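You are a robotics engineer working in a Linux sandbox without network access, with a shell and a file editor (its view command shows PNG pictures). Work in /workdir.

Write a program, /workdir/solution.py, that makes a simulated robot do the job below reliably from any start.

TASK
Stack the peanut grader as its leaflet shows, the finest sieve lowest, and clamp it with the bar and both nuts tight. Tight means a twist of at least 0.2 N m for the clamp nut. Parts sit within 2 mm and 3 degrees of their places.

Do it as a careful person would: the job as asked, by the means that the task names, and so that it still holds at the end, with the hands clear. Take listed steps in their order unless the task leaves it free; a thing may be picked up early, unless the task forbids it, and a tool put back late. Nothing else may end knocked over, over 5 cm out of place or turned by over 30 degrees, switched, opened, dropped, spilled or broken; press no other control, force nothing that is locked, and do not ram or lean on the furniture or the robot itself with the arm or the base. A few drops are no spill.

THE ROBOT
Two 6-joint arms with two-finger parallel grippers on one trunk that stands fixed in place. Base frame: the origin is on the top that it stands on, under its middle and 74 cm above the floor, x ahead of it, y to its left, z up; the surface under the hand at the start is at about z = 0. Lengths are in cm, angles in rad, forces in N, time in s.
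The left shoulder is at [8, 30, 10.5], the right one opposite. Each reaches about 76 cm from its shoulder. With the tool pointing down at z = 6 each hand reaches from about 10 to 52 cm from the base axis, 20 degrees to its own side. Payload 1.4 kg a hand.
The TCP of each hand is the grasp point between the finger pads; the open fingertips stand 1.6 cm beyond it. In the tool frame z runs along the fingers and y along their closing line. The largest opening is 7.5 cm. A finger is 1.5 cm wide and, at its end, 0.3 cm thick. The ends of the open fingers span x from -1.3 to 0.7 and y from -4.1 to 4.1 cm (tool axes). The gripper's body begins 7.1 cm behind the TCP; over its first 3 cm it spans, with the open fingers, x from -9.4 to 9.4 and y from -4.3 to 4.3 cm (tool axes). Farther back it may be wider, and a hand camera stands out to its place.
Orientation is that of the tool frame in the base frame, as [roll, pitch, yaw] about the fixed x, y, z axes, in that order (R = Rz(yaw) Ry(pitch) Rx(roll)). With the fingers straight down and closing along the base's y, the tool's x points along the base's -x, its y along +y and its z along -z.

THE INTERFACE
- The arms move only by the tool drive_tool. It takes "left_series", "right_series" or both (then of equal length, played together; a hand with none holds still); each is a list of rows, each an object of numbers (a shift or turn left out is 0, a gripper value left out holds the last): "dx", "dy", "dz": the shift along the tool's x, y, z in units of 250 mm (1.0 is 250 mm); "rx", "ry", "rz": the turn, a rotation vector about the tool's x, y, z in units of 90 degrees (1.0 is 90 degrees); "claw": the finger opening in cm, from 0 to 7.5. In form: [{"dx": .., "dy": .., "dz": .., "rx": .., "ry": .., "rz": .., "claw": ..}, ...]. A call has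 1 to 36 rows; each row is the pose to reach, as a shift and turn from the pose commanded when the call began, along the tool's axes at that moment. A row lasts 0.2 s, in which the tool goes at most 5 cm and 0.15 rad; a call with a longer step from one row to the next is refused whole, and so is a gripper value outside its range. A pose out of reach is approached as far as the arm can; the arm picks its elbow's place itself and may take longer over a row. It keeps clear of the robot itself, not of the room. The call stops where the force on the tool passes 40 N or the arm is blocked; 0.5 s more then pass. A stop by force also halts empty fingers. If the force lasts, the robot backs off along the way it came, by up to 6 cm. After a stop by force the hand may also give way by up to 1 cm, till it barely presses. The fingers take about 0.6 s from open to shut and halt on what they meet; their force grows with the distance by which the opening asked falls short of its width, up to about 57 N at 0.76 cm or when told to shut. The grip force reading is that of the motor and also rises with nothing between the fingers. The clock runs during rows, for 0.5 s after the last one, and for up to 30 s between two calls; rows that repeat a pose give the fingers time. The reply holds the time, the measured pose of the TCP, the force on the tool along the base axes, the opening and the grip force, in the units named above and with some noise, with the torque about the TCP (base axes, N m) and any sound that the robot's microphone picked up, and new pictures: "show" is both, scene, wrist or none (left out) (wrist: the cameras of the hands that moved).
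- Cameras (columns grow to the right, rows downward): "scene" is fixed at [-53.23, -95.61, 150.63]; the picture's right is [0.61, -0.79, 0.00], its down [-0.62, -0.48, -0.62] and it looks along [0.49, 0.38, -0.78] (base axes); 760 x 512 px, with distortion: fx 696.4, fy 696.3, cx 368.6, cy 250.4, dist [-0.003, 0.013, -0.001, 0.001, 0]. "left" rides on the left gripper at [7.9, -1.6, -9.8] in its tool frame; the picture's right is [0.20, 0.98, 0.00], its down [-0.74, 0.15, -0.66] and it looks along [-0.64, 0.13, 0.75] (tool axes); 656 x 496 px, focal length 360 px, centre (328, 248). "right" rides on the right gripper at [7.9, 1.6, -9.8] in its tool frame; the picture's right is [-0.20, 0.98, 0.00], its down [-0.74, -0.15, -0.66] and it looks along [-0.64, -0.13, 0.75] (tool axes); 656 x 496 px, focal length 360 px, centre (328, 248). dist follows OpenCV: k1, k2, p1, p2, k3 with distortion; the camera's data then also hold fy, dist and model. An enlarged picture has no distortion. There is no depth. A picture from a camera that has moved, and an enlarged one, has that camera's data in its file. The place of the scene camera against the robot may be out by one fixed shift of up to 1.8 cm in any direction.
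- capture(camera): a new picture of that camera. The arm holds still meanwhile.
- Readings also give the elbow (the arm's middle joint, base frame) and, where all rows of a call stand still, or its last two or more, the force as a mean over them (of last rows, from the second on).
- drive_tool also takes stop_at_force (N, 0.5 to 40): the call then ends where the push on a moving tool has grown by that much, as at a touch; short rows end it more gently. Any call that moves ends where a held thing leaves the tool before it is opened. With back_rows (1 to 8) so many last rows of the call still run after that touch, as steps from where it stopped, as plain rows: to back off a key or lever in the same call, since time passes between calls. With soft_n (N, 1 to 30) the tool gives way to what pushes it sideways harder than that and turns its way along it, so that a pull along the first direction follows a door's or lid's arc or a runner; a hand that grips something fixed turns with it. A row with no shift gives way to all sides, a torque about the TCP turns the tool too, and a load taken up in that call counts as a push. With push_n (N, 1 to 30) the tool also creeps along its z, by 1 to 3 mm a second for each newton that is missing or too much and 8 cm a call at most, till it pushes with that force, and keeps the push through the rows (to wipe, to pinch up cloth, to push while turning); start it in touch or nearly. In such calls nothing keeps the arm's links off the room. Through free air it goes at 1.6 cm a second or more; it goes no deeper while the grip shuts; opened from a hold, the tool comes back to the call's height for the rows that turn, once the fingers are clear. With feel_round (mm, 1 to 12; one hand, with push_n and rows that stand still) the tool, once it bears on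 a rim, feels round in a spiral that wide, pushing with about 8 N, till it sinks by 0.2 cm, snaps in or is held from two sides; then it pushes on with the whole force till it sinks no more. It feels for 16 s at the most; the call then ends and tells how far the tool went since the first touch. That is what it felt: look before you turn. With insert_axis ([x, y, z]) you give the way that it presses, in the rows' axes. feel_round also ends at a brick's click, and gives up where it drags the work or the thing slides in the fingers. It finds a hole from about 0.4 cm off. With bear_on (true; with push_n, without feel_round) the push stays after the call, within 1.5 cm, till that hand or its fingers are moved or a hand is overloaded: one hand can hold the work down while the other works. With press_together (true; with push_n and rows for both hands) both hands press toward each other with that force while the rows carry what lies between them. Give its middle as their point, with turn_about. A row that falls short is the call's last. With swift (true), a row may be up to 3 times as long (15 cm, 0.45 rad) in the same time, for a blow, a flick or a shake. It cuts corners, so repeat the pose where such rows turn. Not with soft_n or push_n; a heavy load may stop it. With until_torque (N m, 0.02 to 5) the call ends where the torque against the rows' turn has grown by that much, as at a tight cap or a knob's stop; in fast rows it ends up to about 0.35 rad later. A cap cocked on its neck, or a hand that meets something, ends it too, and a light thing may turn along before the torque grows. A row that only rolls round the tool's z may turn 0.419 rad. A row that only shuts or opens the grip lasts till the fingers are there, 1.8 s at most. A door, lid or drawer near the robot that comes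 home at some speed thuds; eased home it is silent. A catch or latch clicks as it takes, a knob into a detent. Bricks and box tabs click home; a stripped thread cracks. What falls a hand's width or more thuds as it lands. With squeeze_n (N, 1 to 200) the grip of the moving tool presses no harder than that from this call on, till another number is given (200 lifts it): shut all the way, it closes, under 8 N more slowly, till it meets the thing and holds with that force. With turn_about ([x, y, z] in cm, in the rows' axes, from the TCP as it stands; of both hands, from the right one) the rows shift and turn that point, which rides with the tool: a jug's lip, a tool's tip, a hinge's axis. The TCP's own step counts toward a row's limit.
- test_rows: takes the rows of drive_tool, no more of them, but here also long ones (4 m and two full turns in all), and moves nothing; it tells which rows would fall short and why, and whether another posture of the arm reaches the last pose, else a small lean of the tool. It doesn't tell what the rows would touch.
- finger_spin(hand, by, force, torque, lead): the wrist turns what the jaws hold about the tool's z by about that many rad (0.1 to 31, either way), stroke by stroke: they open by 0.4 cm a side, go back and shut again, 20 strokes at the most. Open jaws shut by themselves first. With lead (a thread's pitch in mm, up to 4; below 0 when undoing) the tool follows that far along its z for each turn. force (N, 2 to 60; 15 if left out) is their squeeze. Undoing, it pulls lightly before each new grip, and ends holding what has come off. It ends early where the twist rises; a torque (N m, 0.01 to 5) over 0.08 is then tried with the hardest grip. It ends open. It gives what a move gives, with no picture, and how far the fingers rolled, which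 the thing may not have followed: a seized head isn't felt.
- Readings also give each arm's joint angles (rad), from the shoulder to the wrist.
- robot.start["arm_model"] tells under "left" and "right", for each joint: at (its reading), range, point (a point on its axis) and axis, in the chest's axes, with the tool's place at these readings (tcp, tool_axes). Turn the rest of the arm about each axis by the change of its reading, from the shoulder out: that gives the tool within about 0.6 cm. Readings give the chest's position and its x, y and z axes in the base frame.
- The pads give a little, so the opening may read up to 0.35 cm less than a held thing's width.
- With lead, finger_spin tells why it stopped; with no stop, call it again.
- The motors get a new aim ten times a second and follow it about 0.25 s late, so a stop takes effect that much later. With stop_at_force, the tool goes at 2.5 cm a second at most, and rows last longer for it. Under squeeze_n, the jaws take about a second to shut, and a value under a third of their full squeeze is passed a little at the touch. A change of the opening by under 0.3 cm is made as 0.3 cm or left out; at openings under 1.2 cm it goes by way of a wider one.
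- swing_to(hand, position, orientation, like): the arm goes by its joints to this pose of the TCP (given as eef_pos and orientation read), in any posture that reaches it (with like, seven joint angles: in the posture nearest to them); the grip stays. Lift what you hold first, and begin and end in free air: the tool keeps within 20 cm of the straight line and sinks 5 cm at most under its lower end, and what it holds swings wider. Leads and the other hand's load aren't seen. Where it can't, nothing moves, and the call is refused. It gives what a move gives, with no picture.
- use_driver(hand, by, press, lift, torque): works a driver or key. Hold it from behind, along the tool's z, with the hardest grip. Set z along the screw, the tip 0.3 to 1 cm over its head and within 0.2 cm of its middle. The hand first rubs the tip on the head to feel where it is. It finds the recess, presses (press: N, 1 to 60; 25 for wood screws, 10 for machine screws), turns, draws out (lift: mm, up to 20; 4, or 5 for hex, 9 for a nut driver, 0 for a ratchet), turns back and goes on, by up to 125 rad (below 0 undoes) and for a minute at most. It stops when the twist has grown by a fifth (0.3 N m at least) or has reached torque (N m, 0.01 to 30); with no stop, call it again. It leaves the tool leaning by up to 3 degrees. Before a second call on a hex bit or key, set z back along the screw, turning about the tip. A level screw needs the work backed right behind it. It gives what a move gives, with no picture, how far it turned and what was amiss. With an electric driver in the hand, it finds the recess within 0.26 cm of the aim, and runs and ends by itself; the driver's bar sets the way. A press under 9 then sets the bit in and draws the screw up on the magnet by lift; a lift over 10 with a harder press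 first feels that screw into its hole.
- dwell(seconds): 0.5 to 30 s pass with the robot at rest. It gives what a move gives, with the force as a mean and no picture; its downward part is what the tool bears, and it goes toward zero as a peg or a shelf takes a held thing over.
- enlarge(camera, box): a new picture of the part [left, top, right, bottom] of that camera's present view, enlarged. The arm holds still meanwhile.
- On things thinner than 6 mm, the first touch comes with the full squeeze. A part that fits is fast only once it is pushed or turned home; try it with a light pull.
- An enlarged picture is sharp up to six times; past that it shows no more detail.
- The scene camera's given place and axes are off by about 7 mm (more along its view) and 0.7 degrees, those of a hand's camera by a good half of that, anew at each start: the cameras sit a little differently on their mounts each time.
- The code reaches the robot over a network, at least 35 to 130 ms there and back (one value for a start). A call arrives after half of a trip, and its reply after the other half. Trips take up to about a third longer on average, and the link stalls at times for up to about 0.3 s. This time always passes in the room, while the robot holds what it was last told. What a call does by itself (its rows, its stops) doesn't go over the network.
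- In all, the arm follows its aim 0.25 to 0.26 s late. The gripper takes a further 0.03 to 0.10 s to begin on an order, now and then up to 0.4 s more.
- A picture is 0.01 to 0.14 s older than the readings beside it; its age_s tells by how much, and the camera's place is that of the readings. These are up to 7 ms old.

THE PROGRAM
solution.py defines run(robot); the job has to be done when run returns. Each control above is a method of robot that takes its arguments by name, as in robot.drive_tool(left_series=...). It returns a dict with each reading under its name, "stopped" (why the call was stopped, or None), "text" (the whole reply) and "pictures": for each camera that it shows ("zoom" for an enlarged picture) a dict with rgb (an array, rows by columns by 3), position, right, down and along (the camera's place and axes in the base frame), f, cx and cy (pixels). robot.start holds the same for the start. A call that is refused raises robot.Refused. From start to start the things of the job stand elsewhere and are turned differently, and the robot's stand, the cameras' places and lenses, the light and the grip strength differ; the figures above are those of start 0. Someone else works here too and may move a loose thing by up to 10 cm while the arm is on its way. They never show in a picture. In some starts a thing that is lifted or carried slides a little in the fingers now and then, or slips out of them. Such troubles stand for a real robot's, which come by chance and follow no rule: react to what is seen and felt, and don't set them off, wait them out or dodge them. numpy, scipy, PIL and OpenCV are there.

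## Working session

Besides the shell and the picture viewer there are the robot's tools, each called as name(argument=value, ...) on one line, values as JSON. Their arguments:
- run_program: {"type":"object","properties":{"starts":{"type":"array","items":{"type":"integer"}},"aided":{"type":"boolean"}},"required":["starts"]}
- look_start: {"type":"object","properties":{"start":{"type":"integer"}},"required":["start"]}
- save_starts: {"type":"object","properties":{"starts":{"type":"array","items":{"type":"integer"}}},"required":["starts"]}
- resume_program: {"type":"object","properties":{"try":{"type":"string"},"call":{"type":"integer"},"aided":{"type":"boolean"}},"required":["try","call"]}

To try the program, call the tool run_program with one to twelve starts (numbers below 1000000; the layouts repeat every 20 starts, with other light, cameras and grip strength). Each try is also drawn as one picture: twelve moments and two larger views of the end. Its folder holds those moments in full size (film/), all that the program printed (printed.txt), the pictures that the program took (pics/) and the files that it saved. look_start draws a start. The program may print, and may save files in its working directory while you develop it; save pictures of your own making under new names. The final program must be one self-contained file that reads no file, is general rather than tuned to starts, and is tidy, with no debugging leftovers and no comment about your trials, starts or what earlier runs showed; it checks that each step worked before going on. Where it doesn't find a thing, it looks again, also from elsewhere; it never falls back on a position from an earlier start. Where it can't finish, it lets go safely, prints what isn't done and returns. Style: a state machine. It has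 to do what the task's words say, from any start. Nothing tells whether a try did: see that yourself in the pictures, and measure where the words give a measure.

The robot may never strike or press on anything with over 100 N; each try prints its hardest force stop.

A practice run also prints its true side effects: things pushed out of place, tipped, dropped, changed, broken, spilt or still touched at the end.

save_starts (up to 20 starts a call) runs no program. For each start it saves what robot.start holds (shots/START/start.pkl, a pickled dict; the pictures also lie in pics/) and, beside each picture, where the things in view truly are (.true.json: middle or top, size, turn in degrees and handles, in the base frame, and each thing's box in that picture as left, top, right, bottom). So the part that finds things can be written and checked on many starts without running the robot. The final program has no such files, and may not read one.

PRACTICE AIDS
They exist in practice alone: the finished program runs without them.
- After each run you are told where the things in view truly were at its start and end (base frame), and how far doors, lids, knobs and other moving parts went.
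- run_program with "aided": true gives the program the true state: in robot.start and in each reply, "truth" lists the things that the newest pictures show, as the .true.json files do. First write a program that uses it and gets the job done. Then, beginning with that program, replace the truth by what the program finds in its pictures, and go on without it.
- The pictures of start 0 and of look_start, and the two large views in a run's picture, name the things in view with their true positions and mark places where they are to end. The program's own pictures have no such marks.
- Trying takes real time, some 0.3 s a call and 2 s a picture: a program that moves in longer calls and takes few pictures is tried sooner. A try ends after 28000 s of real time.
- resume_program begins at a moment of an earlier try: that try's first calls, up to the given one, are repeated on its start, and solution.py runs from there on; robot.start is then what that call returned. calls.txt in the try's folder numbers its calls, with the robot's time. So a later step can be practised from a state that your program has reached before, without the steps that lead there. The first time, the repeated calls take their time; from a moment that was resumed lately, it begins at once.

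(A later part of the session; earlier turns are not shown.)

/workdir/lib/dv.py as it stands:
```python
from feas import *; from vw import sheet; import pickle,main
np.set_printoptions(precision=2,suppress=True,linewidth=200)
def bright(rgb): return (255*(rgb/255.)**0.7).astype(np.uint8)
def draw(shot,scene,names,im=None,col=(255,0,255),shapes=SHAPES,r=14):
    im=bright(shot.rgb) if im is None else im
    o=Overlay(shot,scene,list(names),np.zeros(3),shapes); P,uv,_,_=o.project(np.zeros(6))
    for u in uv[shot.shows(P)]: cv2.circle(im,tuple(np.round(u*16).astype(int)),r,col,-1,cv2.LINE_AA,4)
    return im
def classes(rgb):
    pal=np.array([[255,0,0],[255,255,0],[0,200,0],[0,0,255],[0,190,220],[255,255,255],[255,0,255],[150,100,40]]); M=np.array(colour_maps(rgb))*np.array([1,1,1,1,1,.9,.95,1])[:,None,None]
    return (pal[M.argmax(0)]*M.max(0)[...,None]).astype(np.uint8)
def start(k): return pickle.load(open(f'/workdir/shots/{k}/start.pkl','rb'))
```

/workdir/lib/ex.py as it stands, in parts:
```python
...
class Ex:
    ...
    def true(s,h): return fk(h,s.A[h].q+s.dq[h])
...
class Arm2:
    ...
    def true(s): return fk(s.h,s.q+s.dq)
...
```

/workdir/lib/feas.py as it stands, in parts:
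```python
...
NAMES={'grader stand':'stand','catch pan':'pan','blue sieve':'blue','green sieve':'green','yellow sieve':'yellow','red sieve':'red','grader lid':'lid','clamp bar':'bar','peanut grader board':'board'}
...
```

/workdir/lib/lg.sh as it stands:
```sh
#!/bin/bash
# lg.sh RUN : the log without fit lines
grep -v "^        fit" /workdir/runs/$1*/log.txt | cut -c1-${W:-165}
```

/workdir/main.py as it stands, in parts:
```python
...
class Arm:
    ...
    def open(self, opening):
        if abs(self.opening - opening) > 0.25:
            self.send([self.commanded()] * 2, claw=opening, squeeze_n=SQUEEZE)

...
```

```bash
cd /workdir; lib/lg.sh 023 | sed -n 150,420p | grep -v "settle 0"
```

```text
    sight [194] [-0.18  0.19 -1.44] [-0.42  0.43  0.32] load [ 0.74 -0.03  1.97] F [2.3, 0.6, 0.7] TRUE [ 7.1   0.1  20.55] tilt 0
        settle 4 calls [-0.07  0.09  0.21] -> [-0.06  0.09  0.13] [ 0.07 -0.29  0.15]
    sight [200] [ 0.07 -0.04 -1.29] [ 0.09 -0.28 -0.01] load [ 0.74 -0.03  1.97] F [-1.3, 0.4, -4.0] TRUE [ 6.8  -0.1  20.45] tilt 0
start_nut second nut [200] t=985 cpu=8 real=1186
    sight [203] [-0.1  -0.12 -0.98] [ 0.03 -0.52 12.12] load [ 0.75 -0.03  1.95] F [6.1, 3.0, 6.3] TRUE [ 6.9   0.   20.15] tilt 0
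align second nut [204] t=991 cpu=8 real=1208
    sight [205] [-0.06 -0.22 -1.39] [-2.94  1.   11.98] load [ 0.64 -0.01  2.15] F [-6.0, -3.3, -6.5] TRUE [ 7.   -0.1  20.75] tilt 0
        settle 4 calls [0.04 0.07 0.02] -> [ 0.04  0.03 -0.02] [0.04 0.01 0.02]
    sight [211] [ 0.15 -0.06 -1.47] [-0.76  0.32  0.17] load [ 0.56 -0.02  2.27] F [-3.1, 0.0, -1.2] TRUE [ 7.1  -0.16 20.75] tilt 3
        settle 4 calls [ 0.05  0.05 -0.02] -> [-0.11 -0.06  0.35] [ 0.01 -0.09  0.11]
    sight [217] [-0.2  -0.15 -1.  ] [ 0.07 -0.11  0.08] load [ 0.52 -0.04  2.34] F [7.8, 2.7, 6.6] TRUE [ 7.1   0.05 20.35] tilt 4
        settle 4 calls [-0.01 -0.08 -0.44] -> [ 0.12 -0.1   0.29] [ 0.2  -0.47 -0.2 ]
    sight [223] [-0.04 -0.04 -1.11] [ 0.7  -0.26  0.02] load [ 0.47 -0.06  2.39] F [1.7, 0.5, -2.8] TRUE [ 7.2  -0.05 20.55] tilt 4
        settle 4 calls [-0.22 -0.02 -0.11] -> [ 0.06  0.03 -0.01] [ 0.43  0.2  -0.07]
    sight [229] [ 0.14 -0.02 -1.52] [ 0.22  0.21 -0.11] load [ 0.43 -0.05  2.44] F [-5.3, -2.6, -6.8] TRUE [ 7.3  -0.26 20.95] tilt 3
        settle 4 calls [-0.01  0.09 -0.02] -> [-0.02  0.06  0.01] [ 0.08 -0.05 -0.  ]
    sight [235] [ 0.03 -0.09 -1.4 ] [-0.46  0.16 -0.31] load [ 0.41 -0.05  2.47] F [1.5, 0.9, 0.5] TRUE [ 7.3  -0.16 20.85] tilt 3
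start_nut second nut [235] t=1024 cpu=10 real=1254
    sight [238] [-0.15 -0.18 -0.81] [-1.42 -0.01 12.2 ] load [ 0.42 -0.04  2.46] F [7.3, 2.1, 8.1] TRUE [ 7.2  -0.16 20.25] tilt 3
release second nut [239] t=1033 cpu=10 real=1288
    relax [239] twist 0.12 F [-1.9, -4.7, -4.7] grip 26.6
    placed [243] second nut [ 7.22  0.1  19.83] tilt 0.4 TRUE [ 7.   -0.1  19.85] tilt 0
choose second nut [243] t=1037 cpu=10 real=1296
take_nut second nut [243] t=1037 cpu=10 real=1296
    stroke right lean 40 85..-10 merit 7.7
    placed [246] second nut [ 7.09  0.02 19.9 ] tilt 0.7 TRUE [ 7.   -0.1  19.85] tilt 0
    placed [248] second nut [ 7.11 -0.   19.94] tilt 0.4 TRUE [ 7.   -0.1  19.85] tilt 0
    placed [250] second nut [ 7.28  0.1  19.87] tilt 0.6 TRUE [ 7.   -0.1  19.85] tilt 0
    idle 0.04 drift [-0.1   0.01  0.1 ]
turn_nut second nut [251] t=1063 cpu=11 real=1314
        settle 2 calls [-0.03  0.2   0.06] -> [-0.11 -0.04 -0.06] [-0.07  0.29 -0.11]
    shut [254] 2.62
    relax [255] twist 0.14 F [-3.0, -6.9, -0.3] grip 27.7
turn_nut second nut [258] t=1077 cpu=11 real=1349
    shut [259] 2.59
    relax [260] twist 0.14 F [-3.5, -7.1, -0.2] grip 28.9
turn_nut second nut [263] t=1090 cpu=11 real=1379
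    placed [264] second nut [ 7.11  0.   19.87] tilt 0.5 TRUE [ 7.   -0.1  19.85] tilt 0
        settle 1 calls [ 0.06 -0.09 -0.19] -> [-0.   -0.02 -0.13] [-0.03  0.24  0.11]
    shut [266] 2.6
    relax [267] twist 0.14 F [-1.6, -6.7, 0.3] grip 27.7
turn_nut second nut [270] t=1104 cpu=12 real=1413
    shut [271] 2.65
    relax [272] twist 0.14 F [-3.3, -7.9, 0.2] grip 27.8
turn_nut second nut [275] t=1117 cpu=12 real=1439
    shut [276] 2.66
    relax [277] twist 0.17 F [-3.3, -7.1, 0.1] grip 27.9
turn_nut second nut [280] t=1129 cpu=12 real=1467
    placed [281] second nut [ 7.11  0.   19.78] tilt 0.3 TRUE [ 7.   -0.1  19.75] tilt 0
        settle 1 calls [-0.1   0.1  -0.09] -> [ 0.   -0.01  0.01] [-0.06  0.18 -0.23]
    shut [283] 2.66
    relax [284] twist 0.13 F [-3.3, -6.6, -1.1] grip 25.8
turn_nut second nut [287] t=1144 cpu=12 real=1508
    shut [288] 2.63
    relax [289] twist 0.13 F [-3.1, -6.6, -1.2] grip 29.4
turn_nut second nut [292] t=1157 cpu=12 real=1543
    shut [293] 2.59
    relax [294] twist 0.14 F [-2.7, -8.1, -0.1] grip 27.9
turn_nut second nut [297] t=1170 cpu=12 real=1576
    placed [298] second nut [ 7.16  0.02 19.69] tilt 0.6 TRUE [ 7.   -0.1  19.65] tilt 0
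        settle 1 calls [ 0.09 -0.15  0.07] -> [ 0.06  0.01 -0.09] [0.02 0.13 0.  ]
    shut [300] 2.62
    relax [301] twist 0.14 F [-2.6, -7.5, -0.4] grip 27.5
turn_nut second nut [304] t=1184 cpu=13 real=1613
    shut [305] 2.65
    relax [306] twist 0.11 F [-2.4, -8.3, -0.6] grip 28.7
turn_nut second nut [309] t=1197 cpu=13 real=1651
    shut [310] 2.66
    relax [311] twist 0.1 F [-3.1, -6.5, -1.7] grip 28.6
turn_nut second nut [314] t=1209 cpu=13 real=1685
    placed [315] second nut [ 7.11  0.02 19.57] tilt 0.6 TRUE [ 7.   -0.1  19.55] tilt 0
        settle 3 calls [ 0.04 -0.1  -0.25] -> [-0.03 -0.04  0.01] [-0.05  0.01 -0.01]
    shut [319] 2.65
    relax [320] twist 0.14 F [-2.9, -7.1, -0.7] grip 29.4
turn_nut second nut [323] t=1226 cpu=13 real=1721
    shut [324] 2.63
    relax [325] twist 0.11 F [-3.0, -6.7, -0.4] grip 28.0
turn_nut second nut [328] t=1238 cpu=13 real=1751
    shut [329] 2.59
    relax [330] twist 0.16 F [-2.3, -7.2, 0.5] grip 28.1
turn_nut second nut [333] t=1251 cpu=13 real=1782
    placed [334] second nut [ 7.09  0.01 19.46] tilt 0.3 TRUE [ 7.   -0.1  19.45] tilt 0
        settle 1 calls [ 0.03 -0.   -0.15] -> [ 0.06 -0.05 -0.09] [ 0.    0.1  -0.28]
    shut [336] 2.63
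    relax [337] twist 0.13 F [-3.6, -7.5, -0.5] grip 29.2
turn_nut second nut [340] t=1266 cpu=13 real=1817
    shut [341] 2.65
    relax [342] twist 0.13 F [-2.7, -8.1, -2.2] grip 27.9
turn_nut second nut [345] t=1278 cpu=13 real=1849
    shut [346] 2.65
    relax [347] twist 0.18 F [-0.8, -7.1, -0.3] grip 28.7
turn_nut second nut [350] t=1291 cpu=13 real=1879
    placed [351] second nut [ 7.09  0.01 19.37] tilt 0.3 TRUE [ 7.   -0.1  19.35] tilt 0
    shut [352] 2.66
    piece [353] twist 0.14 F [7.3, 2.7, 5.7] grip 25.0 lag [ 0.04 -0.09 -0.07] -0.8
    piece [354] twist 0.16 F [7.1, 2.0, 5.2] grip 25.9 lag [-0.05 -0.06 -0.08] -0.0
    piece [355] twist 0.19 F [7.5, 3.1, 4.6] grip 25.6 lag [-0.14  0.01 -0.07] -0.2
    shut [356] 2.65
    piece [357] twist 0.16 F [-2.6, -4.8, 0.1] grip 35.2 lag [-0.17  0.1  -0.04] -0.0
    shut [358] 2.65
    piece [359] twist 0.15 F [-3.0, -6.2, -0.4] grip 34.3 lag [-0.22  0.15 -0.05] 0.2
    shut [360] 2.65
    piece [361] twist 0.09 F [-1.8, -7.1, -1.5] grip 35.1 lag [-0.21  0.22 -0.07] 0.3
    relax [361] twist 0.09 F [-1.8, -7.1, -1.5] grip 35.1
turn_nut second nut [364] t=1313 cpu=14 real=1943
    shut [365] 2.63
    piece [366] twist 0.14 F [7.0, 0.9, 4.3] grip 35.0 lag [ 0.06 -0.08 -0.17] -0.7
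    shut [367] 2.62
    piece [368] twist 0.18 F [7.6, 1.8, 4.1] grip 35.6 lag [-0.03 -0.03 -0.15] -0.3
    shut [369] 2.62
    piece [370] twist 0.17 F [6.9, 3.3, 5.3] grip 35.4 lag [-0.1   0.05 -0.17] 0.1
    shut [371] 2.62
    piece [372] twist 0.16 F [-4.0, -6.4, 0.7] grip 34.9 lag [-0.18  0.08 -0.14] 0.5
    shut [373] 2.62
    piece [374] twist 0.16 F [-3.3, -7.0, 0.7] grip 35.6 lag [-0.19  0.15 -0.15] 0.0
    shut [375] 2.62
    piece [376] twist 0.11 F [-2.9, -7.3, 0.0] grip 34.4 lag [-0.19  0.21 -0.16] 0.0
    relax [376] twist 0.11 F [-2.9, -7.3, 0.0] grip 34.4
turn_nut second nut [379] t=1336 cpu=14 real=2014
    shut [380] 2.58
    piece [381] twist 0.15 F [6.7, 0.4, 3.9] grip 34.6 lag [ 0.06 -0.07 -0.07] -0.3
    shut [382] 2.58
    piece [383] twist 0.15 F [6.3, 2.4, 4.3] grip 34.0 lag [-0.04 -0.02 -0.06] -0.5
    shut [384] 2.58
    piece [385] twist 0.17 F [6.9, 2.2, 5.9] grip 34.7 lag [-0.12  0.01 -0.08] -0.0
    shut [386] 2.58
    piece [387] twist 0.16 F [-3.1, -6.2, -0.2] grip 34.7 lag [-0.18  0.09 -0.04] 0.2
    shut [388] 2.58
    piece [389] twist 0.18 F [-1.8, -5.9, -0.1] grip 34.9 lag [-0.2   0.15 -0.04] 0.3
    shut [390] 2.58
    piece [391] twist 0.11 F [-2.5, -7.2, -0.2] grip 35.0 lag [-0.2   0.19 -0.07] 0.4
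    relax [391] twist 0.11 F [-2.5, -7.2, -0.2] grip 35.0
turn_nut second nut [394] t=1358 cpu=14 real=2090
    placed [395] second nut [ 7.12  0.   19.26] tilt 0.3 TRUE [ 7.   -0.1  19.25] tilt 0
        settle 3 calls [-0.02 -0.09 -0.18] -> [-0.01 -0.06 -0.06] [-0.12  0.14  0.  ]
    shut [399] 2.6
    piece [400] twist 0.14 F [7.0, 1.9, 5.8] grip 34.3 lag [ 0.05 -0.14 -0.24] -0.5
    shut [401] 2.6
    piece [402] twist 0.17 F [5.5, 1.1, 2.1] grip 34.2 lag [-0.07 -0.07 -0.24] -0.1
    shut [403] 2.6
    piece [404] twist 0.14 F [6.4, 3.1, 3.0] grip 34.4 lag [-0.15 -0.02 -0.24] 0.2
    shut [405] 2.6
    piece [406] twist 0.15 F [-4.2, -6.1, -0.3] grip 34.2 lag [-0.22  0.06 -0.2 ] -0.3
    shut [407] 2.6
    piece [408] twist 0.15 F [-2.7, -6.6, 0.7] grip 34.0 lag [-0.25  0.14 -0.22] 0.2
    shut [409] 2.6
    piece [410] twist 0.12 F [-2.6, -7.6, -0.6] grip 34.1 lag [-0.24  0.2  -0.23] 0.3
    relax [410] twist 0.12 F [-2.6, -7.6, -0.6] grip 34.1
turn_nut second nut [413] t=1385 cpu=14 real=2174
    shut [414] 2.63
    piece [415] twist 0.14 F [6.7, 1.2, 4.9] grip 34.0 lag [ 0.07 -0.15 -0.13] -0.1
    shut [416] 2.62
    piece [417] twist 0.19 F [7.6, 2.6, 5.0] grip 34.6 lag [-0.1  -0.1  -0.14] -0.4
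    shut [418] 2.6
    piece [419] twist 0.16 F [6.2, 2.7, 5.0] grip 58.0 lag [-0.18 -0.01 -0.12] -0.1
    shut [420] 2.6
    piece [421] twist 0.16 F [-3.5, -5.2, 0.0] grip 57.8 lag [-0.26  0.06 -0.12] -0.0
    shut [422] 2.6
    piece [423] twist 0.13 F [-3.4, -6.5, -0.4] grip 57.0 lag [-0.26  0.14 -0.11] 0.3
    shut [424] 2.6
    piece [425] twist 0.17 F [-2.7, -7.0, -2.0] grip 57.6 lag [-0.27  0.22 -0.13] 0.3
    relax [425] twist 0.17 F [-2.7, -7.0, -2.0] grip 57.6
turn_nut second nut [428] t=1409 cpu=14 real=2246
    shut [429] 2.63
    piece [430] twist 0.2 F [7.4, 1.3, 5.2] grip 58.6 lag [ 0.09 -0.02 -0.06] -0.4
    piece [431] twist 0.3 F [7.2, 1.3, 4.8] grip 58.9 lag [-0.06 -0.06 -0.05] -0.6
    piece [432] twist 0.68 F [8.9, 0.6, 4.7] grip 58.6 lag [-0.17 -0.01 -0.06] -2.1
    relax [432] twist 0.68 F [8.9, 0.6, 4.7] grip 58.6
    placed [435] second nut [ 7.12  0.04 19.19] tilt 0.9 TRUE [-7.    0.   19.15] tilt 0
choose second nut [436] t=1419 cpu=15 real=2271
finish second nut [436] t=1419 cpu=15 real=2271
report second nut [437] t=1425 cpu=15 real=2274
```

```bash
cd /workdir/runs; for d in 012* 013*; do echo $d; find $d -maxdepth 1 -type f -newermt 2001-01-01 -printf '%TT %f\n' | sort | sed -n '1,3p;$p'; done; cat /workdir/lib/off.py; cat /workdir/lib/feas.py; cat /workdir/lib/vf.py
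```

```text
012_start26
14:54:28.5679081150 solution.py
14:54:28.8256979790 printed.txt
14:55:40.0158072990 steps.pkl
14:55:52.0000145400 log.pkl
012_start4
14:54:29.1708110760 solution.py
14:54:29.4325427730 printed.txt
14:55:48.6787016850 steps.pkl
14:56:03.1611846330 log.pkl
012_start5
14:54:28.2008469230 solution.py
14:54:28.4653178520 printed.txt
14:55:40.6017739810 steps.pkl
14:55:52.8566424530 log.pkl
013_start0
18:40:22.6831228170 solution.py
18:40:23.8668240230 s0.pkl
18:40:24.1518764970 s1.pkl
18:41:18.5183449870 printed.txt
013_start15
18:40:22.5139980660 solution.py
18:40:23.9668115750 s0.pkl
18:40:24.2966194810 s1.pkl
18:41:21.2263451020 printed.txt
013_start4
18:40:22.8578152720 solution.py
18:40:24.0390916070 s0.pkl
18:40:24.1784941060 s1.pkl
18:41:23.5983452020 printed.txt
"""offline world from a snapshot"""
import sys; sys.path.insert(0,'/workdir/lib')
from vf import *
class OA:
    def __init__(s,h,tool,offsets=np.zeros(6),mount=None,opening=2.0,load=None): s.hand=h; s.tool=tool; s.offsets=offsets; s.mount=mount; s.opening=opening; s.load=load
def from_snap(path):
    S=pickle.load(open(path,'rb')); w=World(); w.things=S['things']; w.built=S['built']
    for i,h in enumerate(SIDE):
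        a=S['arms'][h]; st=S['state'][12*i:12*i+12]
        w.arms[h]=OA(h,forward(h,joints_for(h,a['command'])+st[:6]),st[:6],nudged(a['given_mount'],st[6:]))
    return w
def from_route(path):
    things,built,arms,hand,goal,want=pickle.load(open(path,'rb')); w=World(); w.things=things; w.built=built
    w.arms={h:OA(h,*a) for h,a in arms.items()}; return w,w.arms[hand],goal,want
import sys,json,time; sys.path.insert(0,'/workdir')
from main import *
class A:
    def __init__(s,h): s.hand=h; s.offsets=np.zeros(6); s.tool=from_params(np.array([29,30*SIDE[h],20,0,.3,0]))
NAMES={'grader stand':'stand','catch pan':'pan','blue sieve':'blue','green sieve':'green','yellow sieve':'yellow','red sieve':'red','grader lid':'lid','clamp bar':'bar','peanut grader board':'board'}
def from_truth(TT):
    out={}; nuts=list(NUTS)
    for t in TT:
        n=NAMES.get(t['name']) or (nuts.pop(0) if t['name']=='clamp nut' else None)
        if n: out[n]=flat(*t['centre'][:2],t['centre'][2]-SHAPES[n].height/2,t['yaw']*DEG); out[n+'_tilt']=t['tilt']
    b=out.get('board')
    for n in [k for k in out if k.endswith('_tilt')]:
        t=out.pop(n)*DEG; n=n[:-5]
        if t>2*DEG and b is not None:
            p=apply(inverse(b),out[n][:3,3]); d=b[:3,0]*np.sign(p[0]) if abs(p[0])-38>abs(p[1])-17 else b[:3,1]*np.sign(p[1])
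            if n=='bar': d=out[n][:3,0]*np.sign(d@out[n][:3,0])
            R=upright(UP*np.cos(t)+d*np.sin(t)); c=out[n][:3,3]+UP*SHAPES[n].height/2
            out[n]=pose(R@out[n][:3,:3],c-R[:,2]*SHAPES[n].height/2)
    return out
def layout(k): return from_truth(json.load(open(f'/workdir/shots/{k}/pics/000_scene.true.json'))['things'])
if __name__=='__main__':
  for k in range(20):
    w=World(); w.things=layout(k); w.arms={h:A(h) for h in SIDE}; S=w.things['stand']; out=[]; t0=time.time()
    for i,n in enumerate(STACK+('bar',)+NUTS):
        if n not in w.things: continue
        z=1.4+2.8*i if n in STACK else 18 if n=='bar' else 19.2; best=[]
        for px in ((7,-7) if n in NUTS else (0,)):
          seat=S@flat(px,0,z); b=(-999,)
          for h,a in w.arms.items():
            o=w.arms['left' if h=='right' else 'right']; o.tool=from_params(np.array([22,47*SIDE[o.hand],20,0,.3,0]))
            leans=np.arange(10,46,5)*DEG; sides=[1,-1] if n in STACK[:-1] else [0]
            H=headings_for(n,w.things[n]); L,Sd,HH=np.meshgrid(leans,sides,H,indexing='ij')
            T=grip_pose(n,w.things[n],HH,L,Sd); c=np.minimum(w.clearance(a,T,grip_opening(n),touch=[n]),w.clearance(a,shifted(T,5*UP),grip_opening(n),touch=[n])); cp=c.max(-1)
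            H2=headings_for(n,seat); L,Sd,HH=np.meshgrid(leans,sides,H2,indexing='ij'); keep=w.things.pop(n)
            T=grip_pose(n,seat,HH,L,Sd); c2=np.max([w.clearance(a,shifted(T[...,None,:,:],entry_shifts(n,T,Sd,S,way+0*Sd)),release_opening(n),touch=list(STACK)+['bar']*(n in NUTS)).min(-1) for way in ((1,-1) if n=='lid' else (1,))],0); cq=c2.max(-1); w.things[n]=keep
            m=np.minimum(cp,cq); j=np.unravel_index(m.argmax(),m.shape)
            b=max(b,(m[j],h[0],int(round(leans[j[0]]/DEG)),cp[j],cq[j]))
          best.append(b)
        w.things[n]=seat; b=max(best)
        out.append(f"{n[:3]} {b[1]}{b[2]} {b[3]:.1f}/{b[4]:.1f}"+('!!' if b[0]<0.8 else ''))
    print(k,' | '.join(out),f'{time.time()-t0:.0f}s')
"""usage: vf.py RUN [-c] fit ids | sID ...   (-c: crop round the fit)"""
import sys,glob; sys.path.insert(0,'/workdir/lib')
from dv import *
def rundir(r):
    g=sorted(glob.glob(f'/workdir/runs/{r}*')); return g[-1]
def fits(d):
    out=[]; f=open(d+'/fits.pkl','rb')
    while True:
        try: out.append(pickle.load(f))
        except EOFError: return out
def load_shot(d,sid,cam):
    s=pickle.load(open(f'{d}/s{sid}.pkl','rb')); rgb=cv2.imdecode(s['jpg'],1)
    sh=Shot(dict(rgb=rgb,f=s['f'],cx=s['c'][0],cy=s['c'][1]),cam,s['gains']); sh.free=np.unpackbits(s['free'])[:rgb.shape[0]*rgb.shape[1]].reshape(rgb.shape[:2]); sh.meta=s; return sh
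def picture(d,F,i,crop=False,raw=False):
    sid,cam,scene,names,cov,frame,shapes,fit=F[i]; shapes=shapes or SHAPES; sh=load_shot(d,sid,cam)
    fr=scene[names[0]] if frame is None else frame; mv=nudged(fr,fit.step)@inverse(fr)
    after=scene|{n:mv@scene[n] for n in names}
    im=bright(sh.rgb); im=(im*(0.75+0.25*sh.free[...,None])).astype(np.uint8)
    if not raw:
        im=draw(sh,scene,names,im,(0,255,255),shapes,8); im=draw(sh,after,names,im,(255,0,255),shapes,12)
    if crop:
        uv=Overlay(sh,{n:after[n] for n in names},names,np.zeros(3),shapes).project(np.zeros(6))[1]
        uv=np.clip(uv,0,im.shape[1::-1]); c=(uv.min(0)+uv.max(0))/2; h=max(np.ptp(uv,axis=0).max()*0.7,40)
        k=250/h; im=cv2.warpAffine(im,np.array([[k,0,250-k*c[0]],[0,k,250-k*c[1]]]),(500,500),flags=cv2.INTER_CUBIC)
    return im,f'{i} s{sid} {names[0]} ev{fit.evidence:.2f} m{fit.matched:.2f} s{fit.seen:.2f}'
if __name__=='__main__':
    d=rundir(sys.argv[1]); F=fits(d); a=[x for x in sys.argv[2:] if not x.startswith('-')]; ims=[]; L=[]
    for x in a:
        if x[0]=='s': im,l=bright(load_shot(d,int(x[1:]),np.eye(4)).rgb),x
        else: im,l=picture(d,F,int(x),'-c' in sys.argv,'-r' in sys.argv)
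        ims.append(im); L.append(l)
    cols=min(len(ims),3 if '-c' in sys.argv or len(ims)>4 else 2); w=max(i.shape[1] for i in ims)*cols
    sheet(ims,'/workdir/view/a.png',cols,min(1,1600/w),L)
```

```bash
cd /workdir; W=175 lib/lg.sh 018 | sed -n 1,135p | grep -v -E "^(choose|grasp|carry|set_down|reach)"
```

```text
survey None [0] t=0 cpu=0
calibrate None [10] t=14 cpu=4
take_stock None [28] t=59 cpu=9
   stand [ 0.21  1.05 -0.05] blue [-0.99  1.76 -0.18] green [ 1.87  1.42 -0.15] yellow [-0.64  0.78 -0.14] red [-1.34  0.71 -0.13] lid [1.48 0.64 0.  ] pan [0.88 0.4  0.03] ba
    plan pan right lean 40 side 1.0 pick 10 place 70 final True goal [37.01  0.65  2.6 ]
    shut [42] 0.35
    sight [46] [11.81  0.88 -1.99] [ 1.7  -0.5  -0.23] load [ 1.65 -4.84  2.38] F [-4.9, -4.7, -3.3] TRUE [  0.5  -12.     3.35] tilt 0
align pan [47] t=102 cpu=22
    sight [48] [ 0.43  0.19 -1.53] [ 0.02 -0.5  -0.31] load [ 1.67 -4.84  2.37] F [-6.3, -3.5, -3.6] TRUE [ 0.3  -0.7   3.05] tilt 0
    sight [54] [ 0.27  0.15 -0.91] [ 0.56 -0.4  -0.05] load [ 1.66 -4.84  2.38] F [2.1, 1.7, -0.1] TRUE [ 0.2  -0.4   2.35] tilt 0
    sight [57] [ 0.09  0.07 -1.04] [0.28 0.05 0.18] load [ 1.66 -4.84  2.38] F [1.4, 2.6, 2.1] TRUE [ 0.1  -0.2   2.45] tilt 0
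lower pan [57] t=113 cpu=23
    sight [59] [-0.23 -0.17  0.04] [-0.74  0.86 -0.03] load [ 1.65 -4.86  2.4 ] F [0.0, 0.5, 3.1] TRUE [-0.   -0.1   1.45] tilt 0
release pan [59] t=116 cpu=23
    placed [63] pan [-0.06  0.03  1.34] tilt 0.3 TRUE [-0.   -0.1   1.35] tilt 0
    plan blue left lean 35 side 1.0 pick 0 place -15 final False goal [48.56 16.1   1.2 ]
find blue [68] t=134 cpu=26
    plan blue left lean 40 side -1.0 pick -40 place -65 final True goal [37.    0.67  5.35]
    shut [79] 0.32
    sight [83] [12.15 -0.02 -1.67] [-1.23 -1.14 -0.04] load [1.76 4.81 2.3 ] F [-1.2, 6.0, -3.4] TRUE [ -0.3  -12.     5.55] tilt 0
align blue [84] t=162 cpu=30
    sight [85] [ 0.15 -0.15 -1.02] [-0.19 -0.28  0.22] load [1.75 4.82 2.33] F [-5.8, 3.5, -2.3] TRUE [-0.1  -0.3   5.15] tilt 0
    sight [91] [ 0.09 -0.24 -1.08] [ 0.26 -0.29 -0.16] load [1.76 4.81 2.32] F [0.3, -1.7, 2.4] TRUE [ 0.1  -0.1   5.15] tilt 0
    sight [97] [-0.24  0.07 -0.99] [-0.15 -0.02  0.01] load [1.75 4.81 2.32] F [-2.7, 3.7, -2.4] TRUE [0.2  0.1  5.05] tilt 0
    sight [103] [ 0.02  0.05 -1.02] [ 0.26  0.13 -0.12] load [1.74 4.82 2.33] F [-4.1, 4.2, -3.4] TRUE [ 0.1  -0.1   5.15] tilt 0
lower blue [103] t=182 cpu=31
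    sight [105] [ 0.01  0.07 -0.03] [-0.03  0.35  0.12] load [1.73 4.82 2.33] F [-0.2, 0.7, 6.2] TRUE [ 0.1  -0.1   4.15] tilt 0
release blue [105] t=185 cpu=31
    placed [109] blue [ 0.01 -0.07  4.18] tilt 0.3 TRUE [ 0.1  -0.1   4.15] tilt 0
    plan green right lean 35 side -1.0 pick 0 place 45 final False goal [ 29.8  -19.58   1.2 ]
    shut [118] 0.31
release green [122] t=218 cpu=34
    plan green right lean 40 side 1.0 pick 20 place 70 final True goal [37.01  0.56  8.1 ]
    shut [133] 0.32
    sight [137] [11.21  0.4  -2.3 ] [-0.2  -0.48  0.02] load [ 1.5  -4.89  2.08] F [-1.9, -4.7, -4.3] TRUE [  0.2  -11.5    9.15] tilt 0
align green [138] t=244 cpu=37
    sight [139] [ 0.66  0.06 -1.48] [ 0.51 -0.03 -0.09] load [ 1.51 -4.87  2.07] F [-6.7, -3.6, -4.0] TRUE [ 0.1  -0.8   8.35] tilt 0
    sight [145] [ 0.21  0.33 -0.55] [ 0.87 -0.47  0.05] load [ 1.53 -4.86  2.03] F [3.3, 3.2, 1.2] TRUE [ 0.4  -0.3   7.35] tilt 0
    sight [151] [-0.01  0.05 -0.83] [ 0.67 -0.33  0.14] load [ 1.55 -4.86  2.04] F [1.6, 3.9, -0.9] TRUE [ 0.1  -0.1   7.75] tilt 0
lower green [151] t=258 cpu=38
    sight [153] [-0.03 -0.01 -0.02] [-0.32 -0.11  0.04] load [ 1.5  -4.87  2.02] F [3.2, 4.2, 5.7] TRUE [ 0.1  -0.1   6.85] tilt 0
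release green [153] t=261 cpu=38
    placed [157] green [-0.01  0.01  6.83] tilt 0.3 TRUE [ 0.1  -0.1   6.85] tilt 0
    plan yellow right lean 40 side 1.0 pick 65 place 65 final True goal [37.03  0.44 10.85]
    shut [166] 0.32
    sight [170] [11.89  0.65 -2.66] [ 0.35 -0.05 -0.1 ] load [ 1.63 -4.87  2.18] F [0.4, 3.3, 2.0] TRUE [  0.3  -12.    12.25] tilt 0
align yellow [171] t=289 cpu=41
    sight [172] [ 0.31  0.28 -1.29] [ 1.26 -1.57  0.14] load [ 1.65 -4.83  2.15] F [-4.5, -3.8, -3.4] TRUE [ 0.3  -0.3  10.95] tilt 0
    sight [178] [-0.03  0.08 -0.93] [-0.25  0.61 -0.09] load [ 1.6  -4.88  2.19] F [-0.8, -0.7, -3.6] TRUE [ 0.1   0.   10.55] tilt 0
lower yellow [178] t=296 cpu=42
    sight [180] [ 0.03 -0.   -0.05] [-0.46 -0.04  0.03] load [ 1.6  -4.85  2.14] F [0.8, 0.6, 8.5] TRUE [-0.1   0.    9.65] tilt 0
release yellow [180] t=299 cpu=42
    placed [184] yellow [ 0.02 -0.01  9.55] tilt 0.7 TRUE [-0.1   0.    9.65] tilt 0
    plan red left lean 35 side -1.0 pick 35 place 15 final False goal [28.22 25.39  1.2 ]
    shut [195] 0.29
release red [199] t=332 cpu=45
    plan red left lean 35 side -1.0 pick 0 place -45 final True goal [37.11  0.56 13.6 ]
    shut [210] 0.29
    sight [214] [11.46  0.12 -2.5 ] [-0.07  0.34  0.46] load [1.41 4.86 2.58] F [-1.7, 4.9, -5.2] TRUE [ -0.2  -11.6   14.85] tilt 0
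align red [215] t=358 cpu=48
    sight [216] [ 0.03  0.08 -1.79] [ 0.02 -0.17 -0.2 ] load [1.42 4.86 2.57] F [-5.2, 5.6, -4.9] TRUE [ 0.    0.   14.25] tilt 0
    sight [222] [-0.08 -0.14 -0.78] [-0.37 -0.22 -0.07] load [1.43 4.86 2.56] F [3.4, -6.5, 2.5] TRUE [-0.2   0.1  13.25] tilt 0
    sight [228] [ 0.14 -0.34 -0.95] [0.31 0.22 0.06] load [1.42 4.86 2.57] F [0.4, -0.1, -3.0] TRUE [-0.2   0.   13.25] tilt 0
    sight [234] [-0.23  0.33 -1.05] [-0.03 -0.32  0.09] load [1.42 4.86 2.57] F [3.1, -2.5, 1.8] TRUE [ 0.3   0.3  13.45] tilt 0
    sight [240] [-0.02 -0.02 -0.99] [0.03 0.13 0.05] load [1.41 4.86 2.56] F [-2.9, 4.8, -4.7] TRUE [-0.1   0.   13.45] tilt 0
lower red [240] t=384 cpu=49
    sight [242] [-0.1   0.02 -0.  ] [ 0.1   0.53 -0.05] load [1.38 4.9  2.55] F [4.3, -5.1, 5.4] TRUE [ 0.    0.   12.45] tilt 0
release red [242] t=387 cpu=49
    placed [246] red [ 0.04  0.04 12.35] tilt 0.0 TRUE [ 0.    0.   12.35] tilt 0
    plan lid right lean 35 side 0.0 pick -45 place -15 final False goal [ 25.81 -19.72   1.2 ]
    shut [257] 2.67
release lid [261] t=420 cpu=52
    plan lid right lean 35 side 0.0 pick -5 place 10 final True goal [37.12  0.61 16.35]
    shut [272] 2.67
    sight [276] [11.85  0.06 -2.25] [-0.04 -0.1  -0.07] load [ 1.19 -0.03  2.75] F [-0.5, -6.4, -6.3] TRUE [ -0.4  -11.9   17.45] tilt 0
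align lid [277] t=445 cpu=54
    sight [278] [ 0.24 -0.03 -1.98] [-0.01 -0.1  -0.25] load [ 1.19 -0.03  2.76] F [-7.3, -7.1, -7.8] TRUE [-0.1  -0.3  17.25] tilt 0
    sight [284] [ 0.11  0.02 -0.94] [ 0.08 -0.16  0.06] load [ 1.2  -0.03  2.75] F [-4.1, -6.5, -7.5] TRUE [-0.   -0.1  16.15] tilt 0
lower lid [284] t=452 cpu=54
    sight [286] [ 0.03 -0.09 -0.07] [-0.6   0.68 -0.1 ] load [ 1.21 -0.04  2.74] F [3.5, 7.0, 8.0] TRUE [-0.2   0.1  15.15] tilt 0
release lid [286] t=455 cpu=55
    placed [290] lid [-0.04  0.11 15.22] tilt 0.0 TRUE [-0.2   0.1  15.15] tilt 0
    plan bar left lean 40 side -1.0 pick -63 place 32 final False goal [32.22 25.53  1.2 ]
  TROUBLE the right hand finds no free way
recover bar [292] t=462 cpu=56
find bar [294] t=465 cpu=56
  TROUBLE the right hand finds no free way
recover bar [294] t=465 cpu=57
find bar [296] t=468 cpu=57
    plan bar left lean 40 side 0.0 pick -63 place -90 final True goal [37.08  0.52 19.34]
    shut [308] 2.32
```

```bash
cd /workdir; cat > /tmp/a.py <<'E'
import sys,glob,pickle,re; sys.path.insert(0,'/workdir/lib')
from feas import *
np.set_printoptions(precision=2,suppress=True,linewidth=200)
for r in ('018','022','023'):
    d=glob.glob(f'/workdir/runs/{r}*')[0]; last=None
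    for f in sorted(glob.glob(d+'/s[0-9]*.pkl'),key=lambda f:int(re.findall(r's(\d+)\.pkl',f)[0])):
        s=pickle.load(open(f,'rb'))
        if not s['truth']: continue
        T={t['name']:t for t in s['truth']}
        line=' '.join(f"{NAMES[k][:3]}{T[k]['centre'][:2]}" for k in ('grader stand','catch pan','blue sieve','green sieve','yellow sieve','red sieve','grader lid') if k in T and abs(T[k]['centre'][0]-36.8)<1 and abs(T[k]['centre'][1]+.4)<1)
        if line!=last and line.count('[')>2: print(r,s['call'],line, T.get('grader stand',{}).get('yaw')); last=line
print(s['truth'][0])
E
python /tmp/a.py | cut -c1-200 | head -70
```

```text
018 85 sta[36.8, -0.4] pan[36.7, -0.4] blu[36.5, -0.3] -90.0
018 91 sta[36.8, -0.4] pan[36.7, -0.4] blu[36.7, -0.5] -90.0
018 97 sta[36.8, -0.4] pan[36.7, -0.4] blu[36.9, -0.6] -90.0
018 103 sta[36.8, -0.4] pan[36.7, -0.4] blu[36.7, -0.5] -90.0
018 139 sta[36.8, -0.4] pan[36.7, -0.4] blu[36.7, -0.5] gre[36.0, -0.5] -90.0
018 145 sta[36.8, -0.4] pan[36.7, -0.4] blu[36.7, -0.6] gre[36.5, -0.8] -90.0
018 151 sta[36.8, -0.4] pan[36.7, -0.5] blu[36.7, -0.5] gre[36.7, -0.5] -90.0
018 172 sta[36.8, -0.4] pan[36.7, -0.5] blu[36.7, -0.5] gre[36.7, -0.5] yel[36.5, -0.7] -90.0
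018 178 sta[36.8, -0.4] pan[36.7, -0.5] blu[36.7, -0.6] gre[36.6, -0.6] yel[36.8, -0.5] -90.0
018 180 sta[36.8, -0.4] pan[36.7, -0.5] blu[36.8, -0.4] gre[36.8, -0.4] yel[36.8, -0.3] -90.0
018 216 sta[36.8, -0.4] pan[36.7, -0.5] blu[36.8, -0.4] gre[36.8, -0.4] yel[36.8, -0.3] red[36.8, -0.4] -90.0
018 222 sta[36.8, -0.4] pan[36.7, -0.5] blu[36.8, -0.4] gre[36.8, -0.4] yel[36.8, -0.3] red[36.9, -0.2] -90.0
018 228 sta[36.8, -0.4] pan[36.7, -0.5] blu[36.8, -0.4] gre[36.8, -0.4] yel[36.8, -0.3] red[36.8, -0.2] -90.0
018 234 sta[36.8, -0.4] pan[36.7, -0.5] blu[36.8, -0.4] gre[36.8, -0.4] yel[36.8, -0.3] red[37.1, -0.7] -90.0
018 240 sta[36.8, -0.4] pan[36.7, -0.5] blu[36.8, -0.4] gre[36.8, -0.4] yel[36.8, -0.3] red[36.8, -0.3] -90.0
018 242 sta[36.8, -0.4] pan[36.7, -0.5] blu[36.8, -0.4] gre[36.8, -0.4] yel[36.8, -0.3] red[36.8, -0.4] -90.0
018 278 sta[36.8, -0.4] pan[36.7, -0.5] blu[36.8, -0.4] gre[36.8, -0.4] yel[36.8, -0.3] red[36.8, -0.4] lid[36.5, -0.3] -90.0
018 284 sta[36.8, -0.4] pan[36.7, -0.5] blu[36.8, -0.4] gre[36.8, -0.4] yel[36.8, -0.3] red[36.8, -0.4] lid[36.7, -0.4] -90.0
018 286 sta[36.8, -0.4] pan[36.7, -0.5] blu[36.8, -0.4] gre[36.8, -0.4] yel[36.8, -0.3] red[36.9, -0.3] lid[36.9, -0.2] -90.0
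022 2 sta[36.8, -0.4] pan[36.7, -0.5] blu[36.8, -0.4] gre[36.8, -0.4] yel[36.8, -0.3] red[36.9, -0.3] lid[36.9, -0.2] -90.0
022 72 sta[36.8, -0.4] pan[36.7, -0.4] blu[36.8, -0.4] gre[36.8, -0.4] yel[36.9, -0.3] red[36.9, -0.3] lid[36.9, -0.2] -90.0
023 3 sta[36.8, -0.4] pan[36.7, -0.4] blu[36.8, -0.4] gre[36.8, -0.4] yel[36.9, -0.3] red[36.9, -0.3] lid[36.9, -0.2] -90.0
023 37 sta[36.8, -0.4] pan[36.7, -0.4] blu[36.8, -0.4] gre[36.8, -0.3] yel[36.8, -0.3] red[36.9, -0.3] lid[36.9, -0.2] -90.0
023 56 sta[36.8, -0.4] pan[36.7, -0.4] blu[36.8, -0.4] gre[36.8, -0.3] yel[36.8, -0.3] red[36.9, -0.2] lid[36.9, -0.2] -90.0
023 125 sta[36.8, -0.4] pan[36.7, -0.4] blu[36.8, -0.4] gre[36.8, -0.3] yel[36.8, -0.3] red[36.9, -0.2] lid[36.9, -0.1] -90.0
{'name': 'grader stand', 'centre': [36.8, -0.4, 11.4], 'size': [19.0, 12.5, 20.3], 'yaw': -90.0, 'tilt': 0, 'foot_top_z': [1.2, 21.5]}
```

View /workdir/start0/pics/000_scene.png

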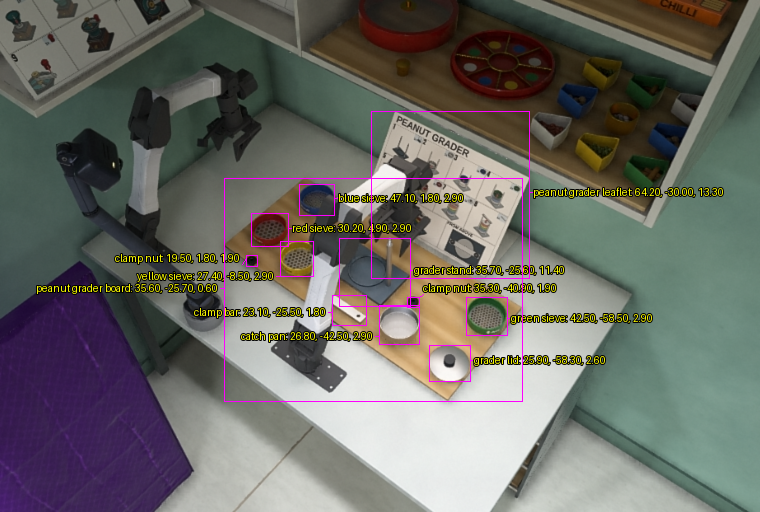

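```bash
cd /workdir; ls start0 start0/pics; python -c "
import json;d=json.load(open('shots/19/pics/000_scene.true.json'));print(d.keys())
for t in d['things']: print(t)
for k in d:
    if k!='things': print(k,d[k])"; cat runs/023*/printed.txt
```

```text
start0:
pics

start0/pics:
000_left.json
000_left.png
000_right.json
000_right.png
000_scene.json
000_scene.png
dict_keys(['time_s', 'things'])
{'name': 'grader stand', 'centre': [36.8, -0.4, 11.4], 'size': [19.0, 12.5, 20.3], 'yaw': -90.0, 'tilt': 0, 'foot_top_z': [1.2, 21.5], 'box': [261, 161, 362, 282]}
{'name': 'catch pan', 'centre': [21.8, -20.7, 2.9], 'size': [10.0, 10.0, 3.4], 'yaw': -26.0, 'tilt': 0, 'foot_top_z': [1.2, 4.6], 'box': [402, 166, 450, 215]}
{'name': 'blue sieve', 'centre': [45.3, 33.6, 2.9], 'size': [10.0, 10.0, 3.4], 'yaw': 139.0, 'tilt': 0, 'foot_top_z': [1.2, 4.6], 'box': [146, 319, 199, 363]}
{'name': 'green sieve', 'centre': [49.8, -31.0, 2.9], 'size': [10.0, 10.0, 3.4], 'yaw': 33.0, 'tilt': 0, 'foot_top_z': [1.2, 4.6], 'box': [322, 80, 369, 112]}
{'name': 'yellow sieve', 'centre': [28.3, 16.6, 2.9], 'size': [10.0, 10.0, 3.4], 'yaw': -90.0, 'tilt': 0, 'foot_top_z': [1.2, 4.6], 'box': [268, 289, 320, 342]}
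{'name': 'red sieve', 'centre': [24.0, 31.9, 2.9], 'size': [10.0, 10.0, 3.4], 'yaw': 12.0, 'tilt': 0, 'foot_top_z': [1.2, 4.6], 'box': [237, 390, 285, 420]}
{'name': 'grader lid', 'centre': [26.6, -36.5, 2.6], 'size': [10.0, 10.0, 2.8], 'yaw': -77.0, 'tilt': 0, 'foot_top_z': [1.2, 4.0], 'box': [424, 106, 470, 147]}
{'name': 'clamp bar', 'centre': [21.1, 1.0, 1.8], 'size': [17.2, 2.4, 1.2], 'yaw': 115.0, 'tilt': 0, 'foot_top_z': [1.2, 2.4], 'box': [356, 235, 383, 318]}
{'name': 'clamp nut', 'centre': [42.3, 20.0, 1.9], 'size': [2.8, 2.8, 1.4], 'yaw': 81.0, 'tilt': 0, 'foot_top_z': [1.2, 2.6], 'box': [222, 285, 238, 300]}
{'name': 'clamp nut', 'centre': [50.2, -2.9, 1.9], 'size': [2.8, 2.8, 1.4], 'yaw': 101.0, 'tilt': 0, 'foot_top_z': [1.2, 2.6], 'box': [261, 180, 276, 194]}
{'name': 'peanut grader board', 'centre': [36.8, -0.4, 0.6], 'size': [76.0, 34.0, 1.2], 'yaw': -90.0, 'tilt': 0, 'foot_top_z': [0.0, 1.2], 'box': [132, 79, 477, 431]}
{'name': 'peanut grader leaflet', 'centre': [64.4, 0.1, 13.3], 'size': [42.0, 19.3, 26.5], 'yaw': -90.0, 'tilt': 0, 'foot_top_z': [0.0, 26.5], 'box': [123, 63, 302, 265]}
time_s 0.0
The grader is stacked and clamped.
built 9 tight 2 setbacks {'second nut': 1} calls 437 t 1425.2 cpu 15
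```

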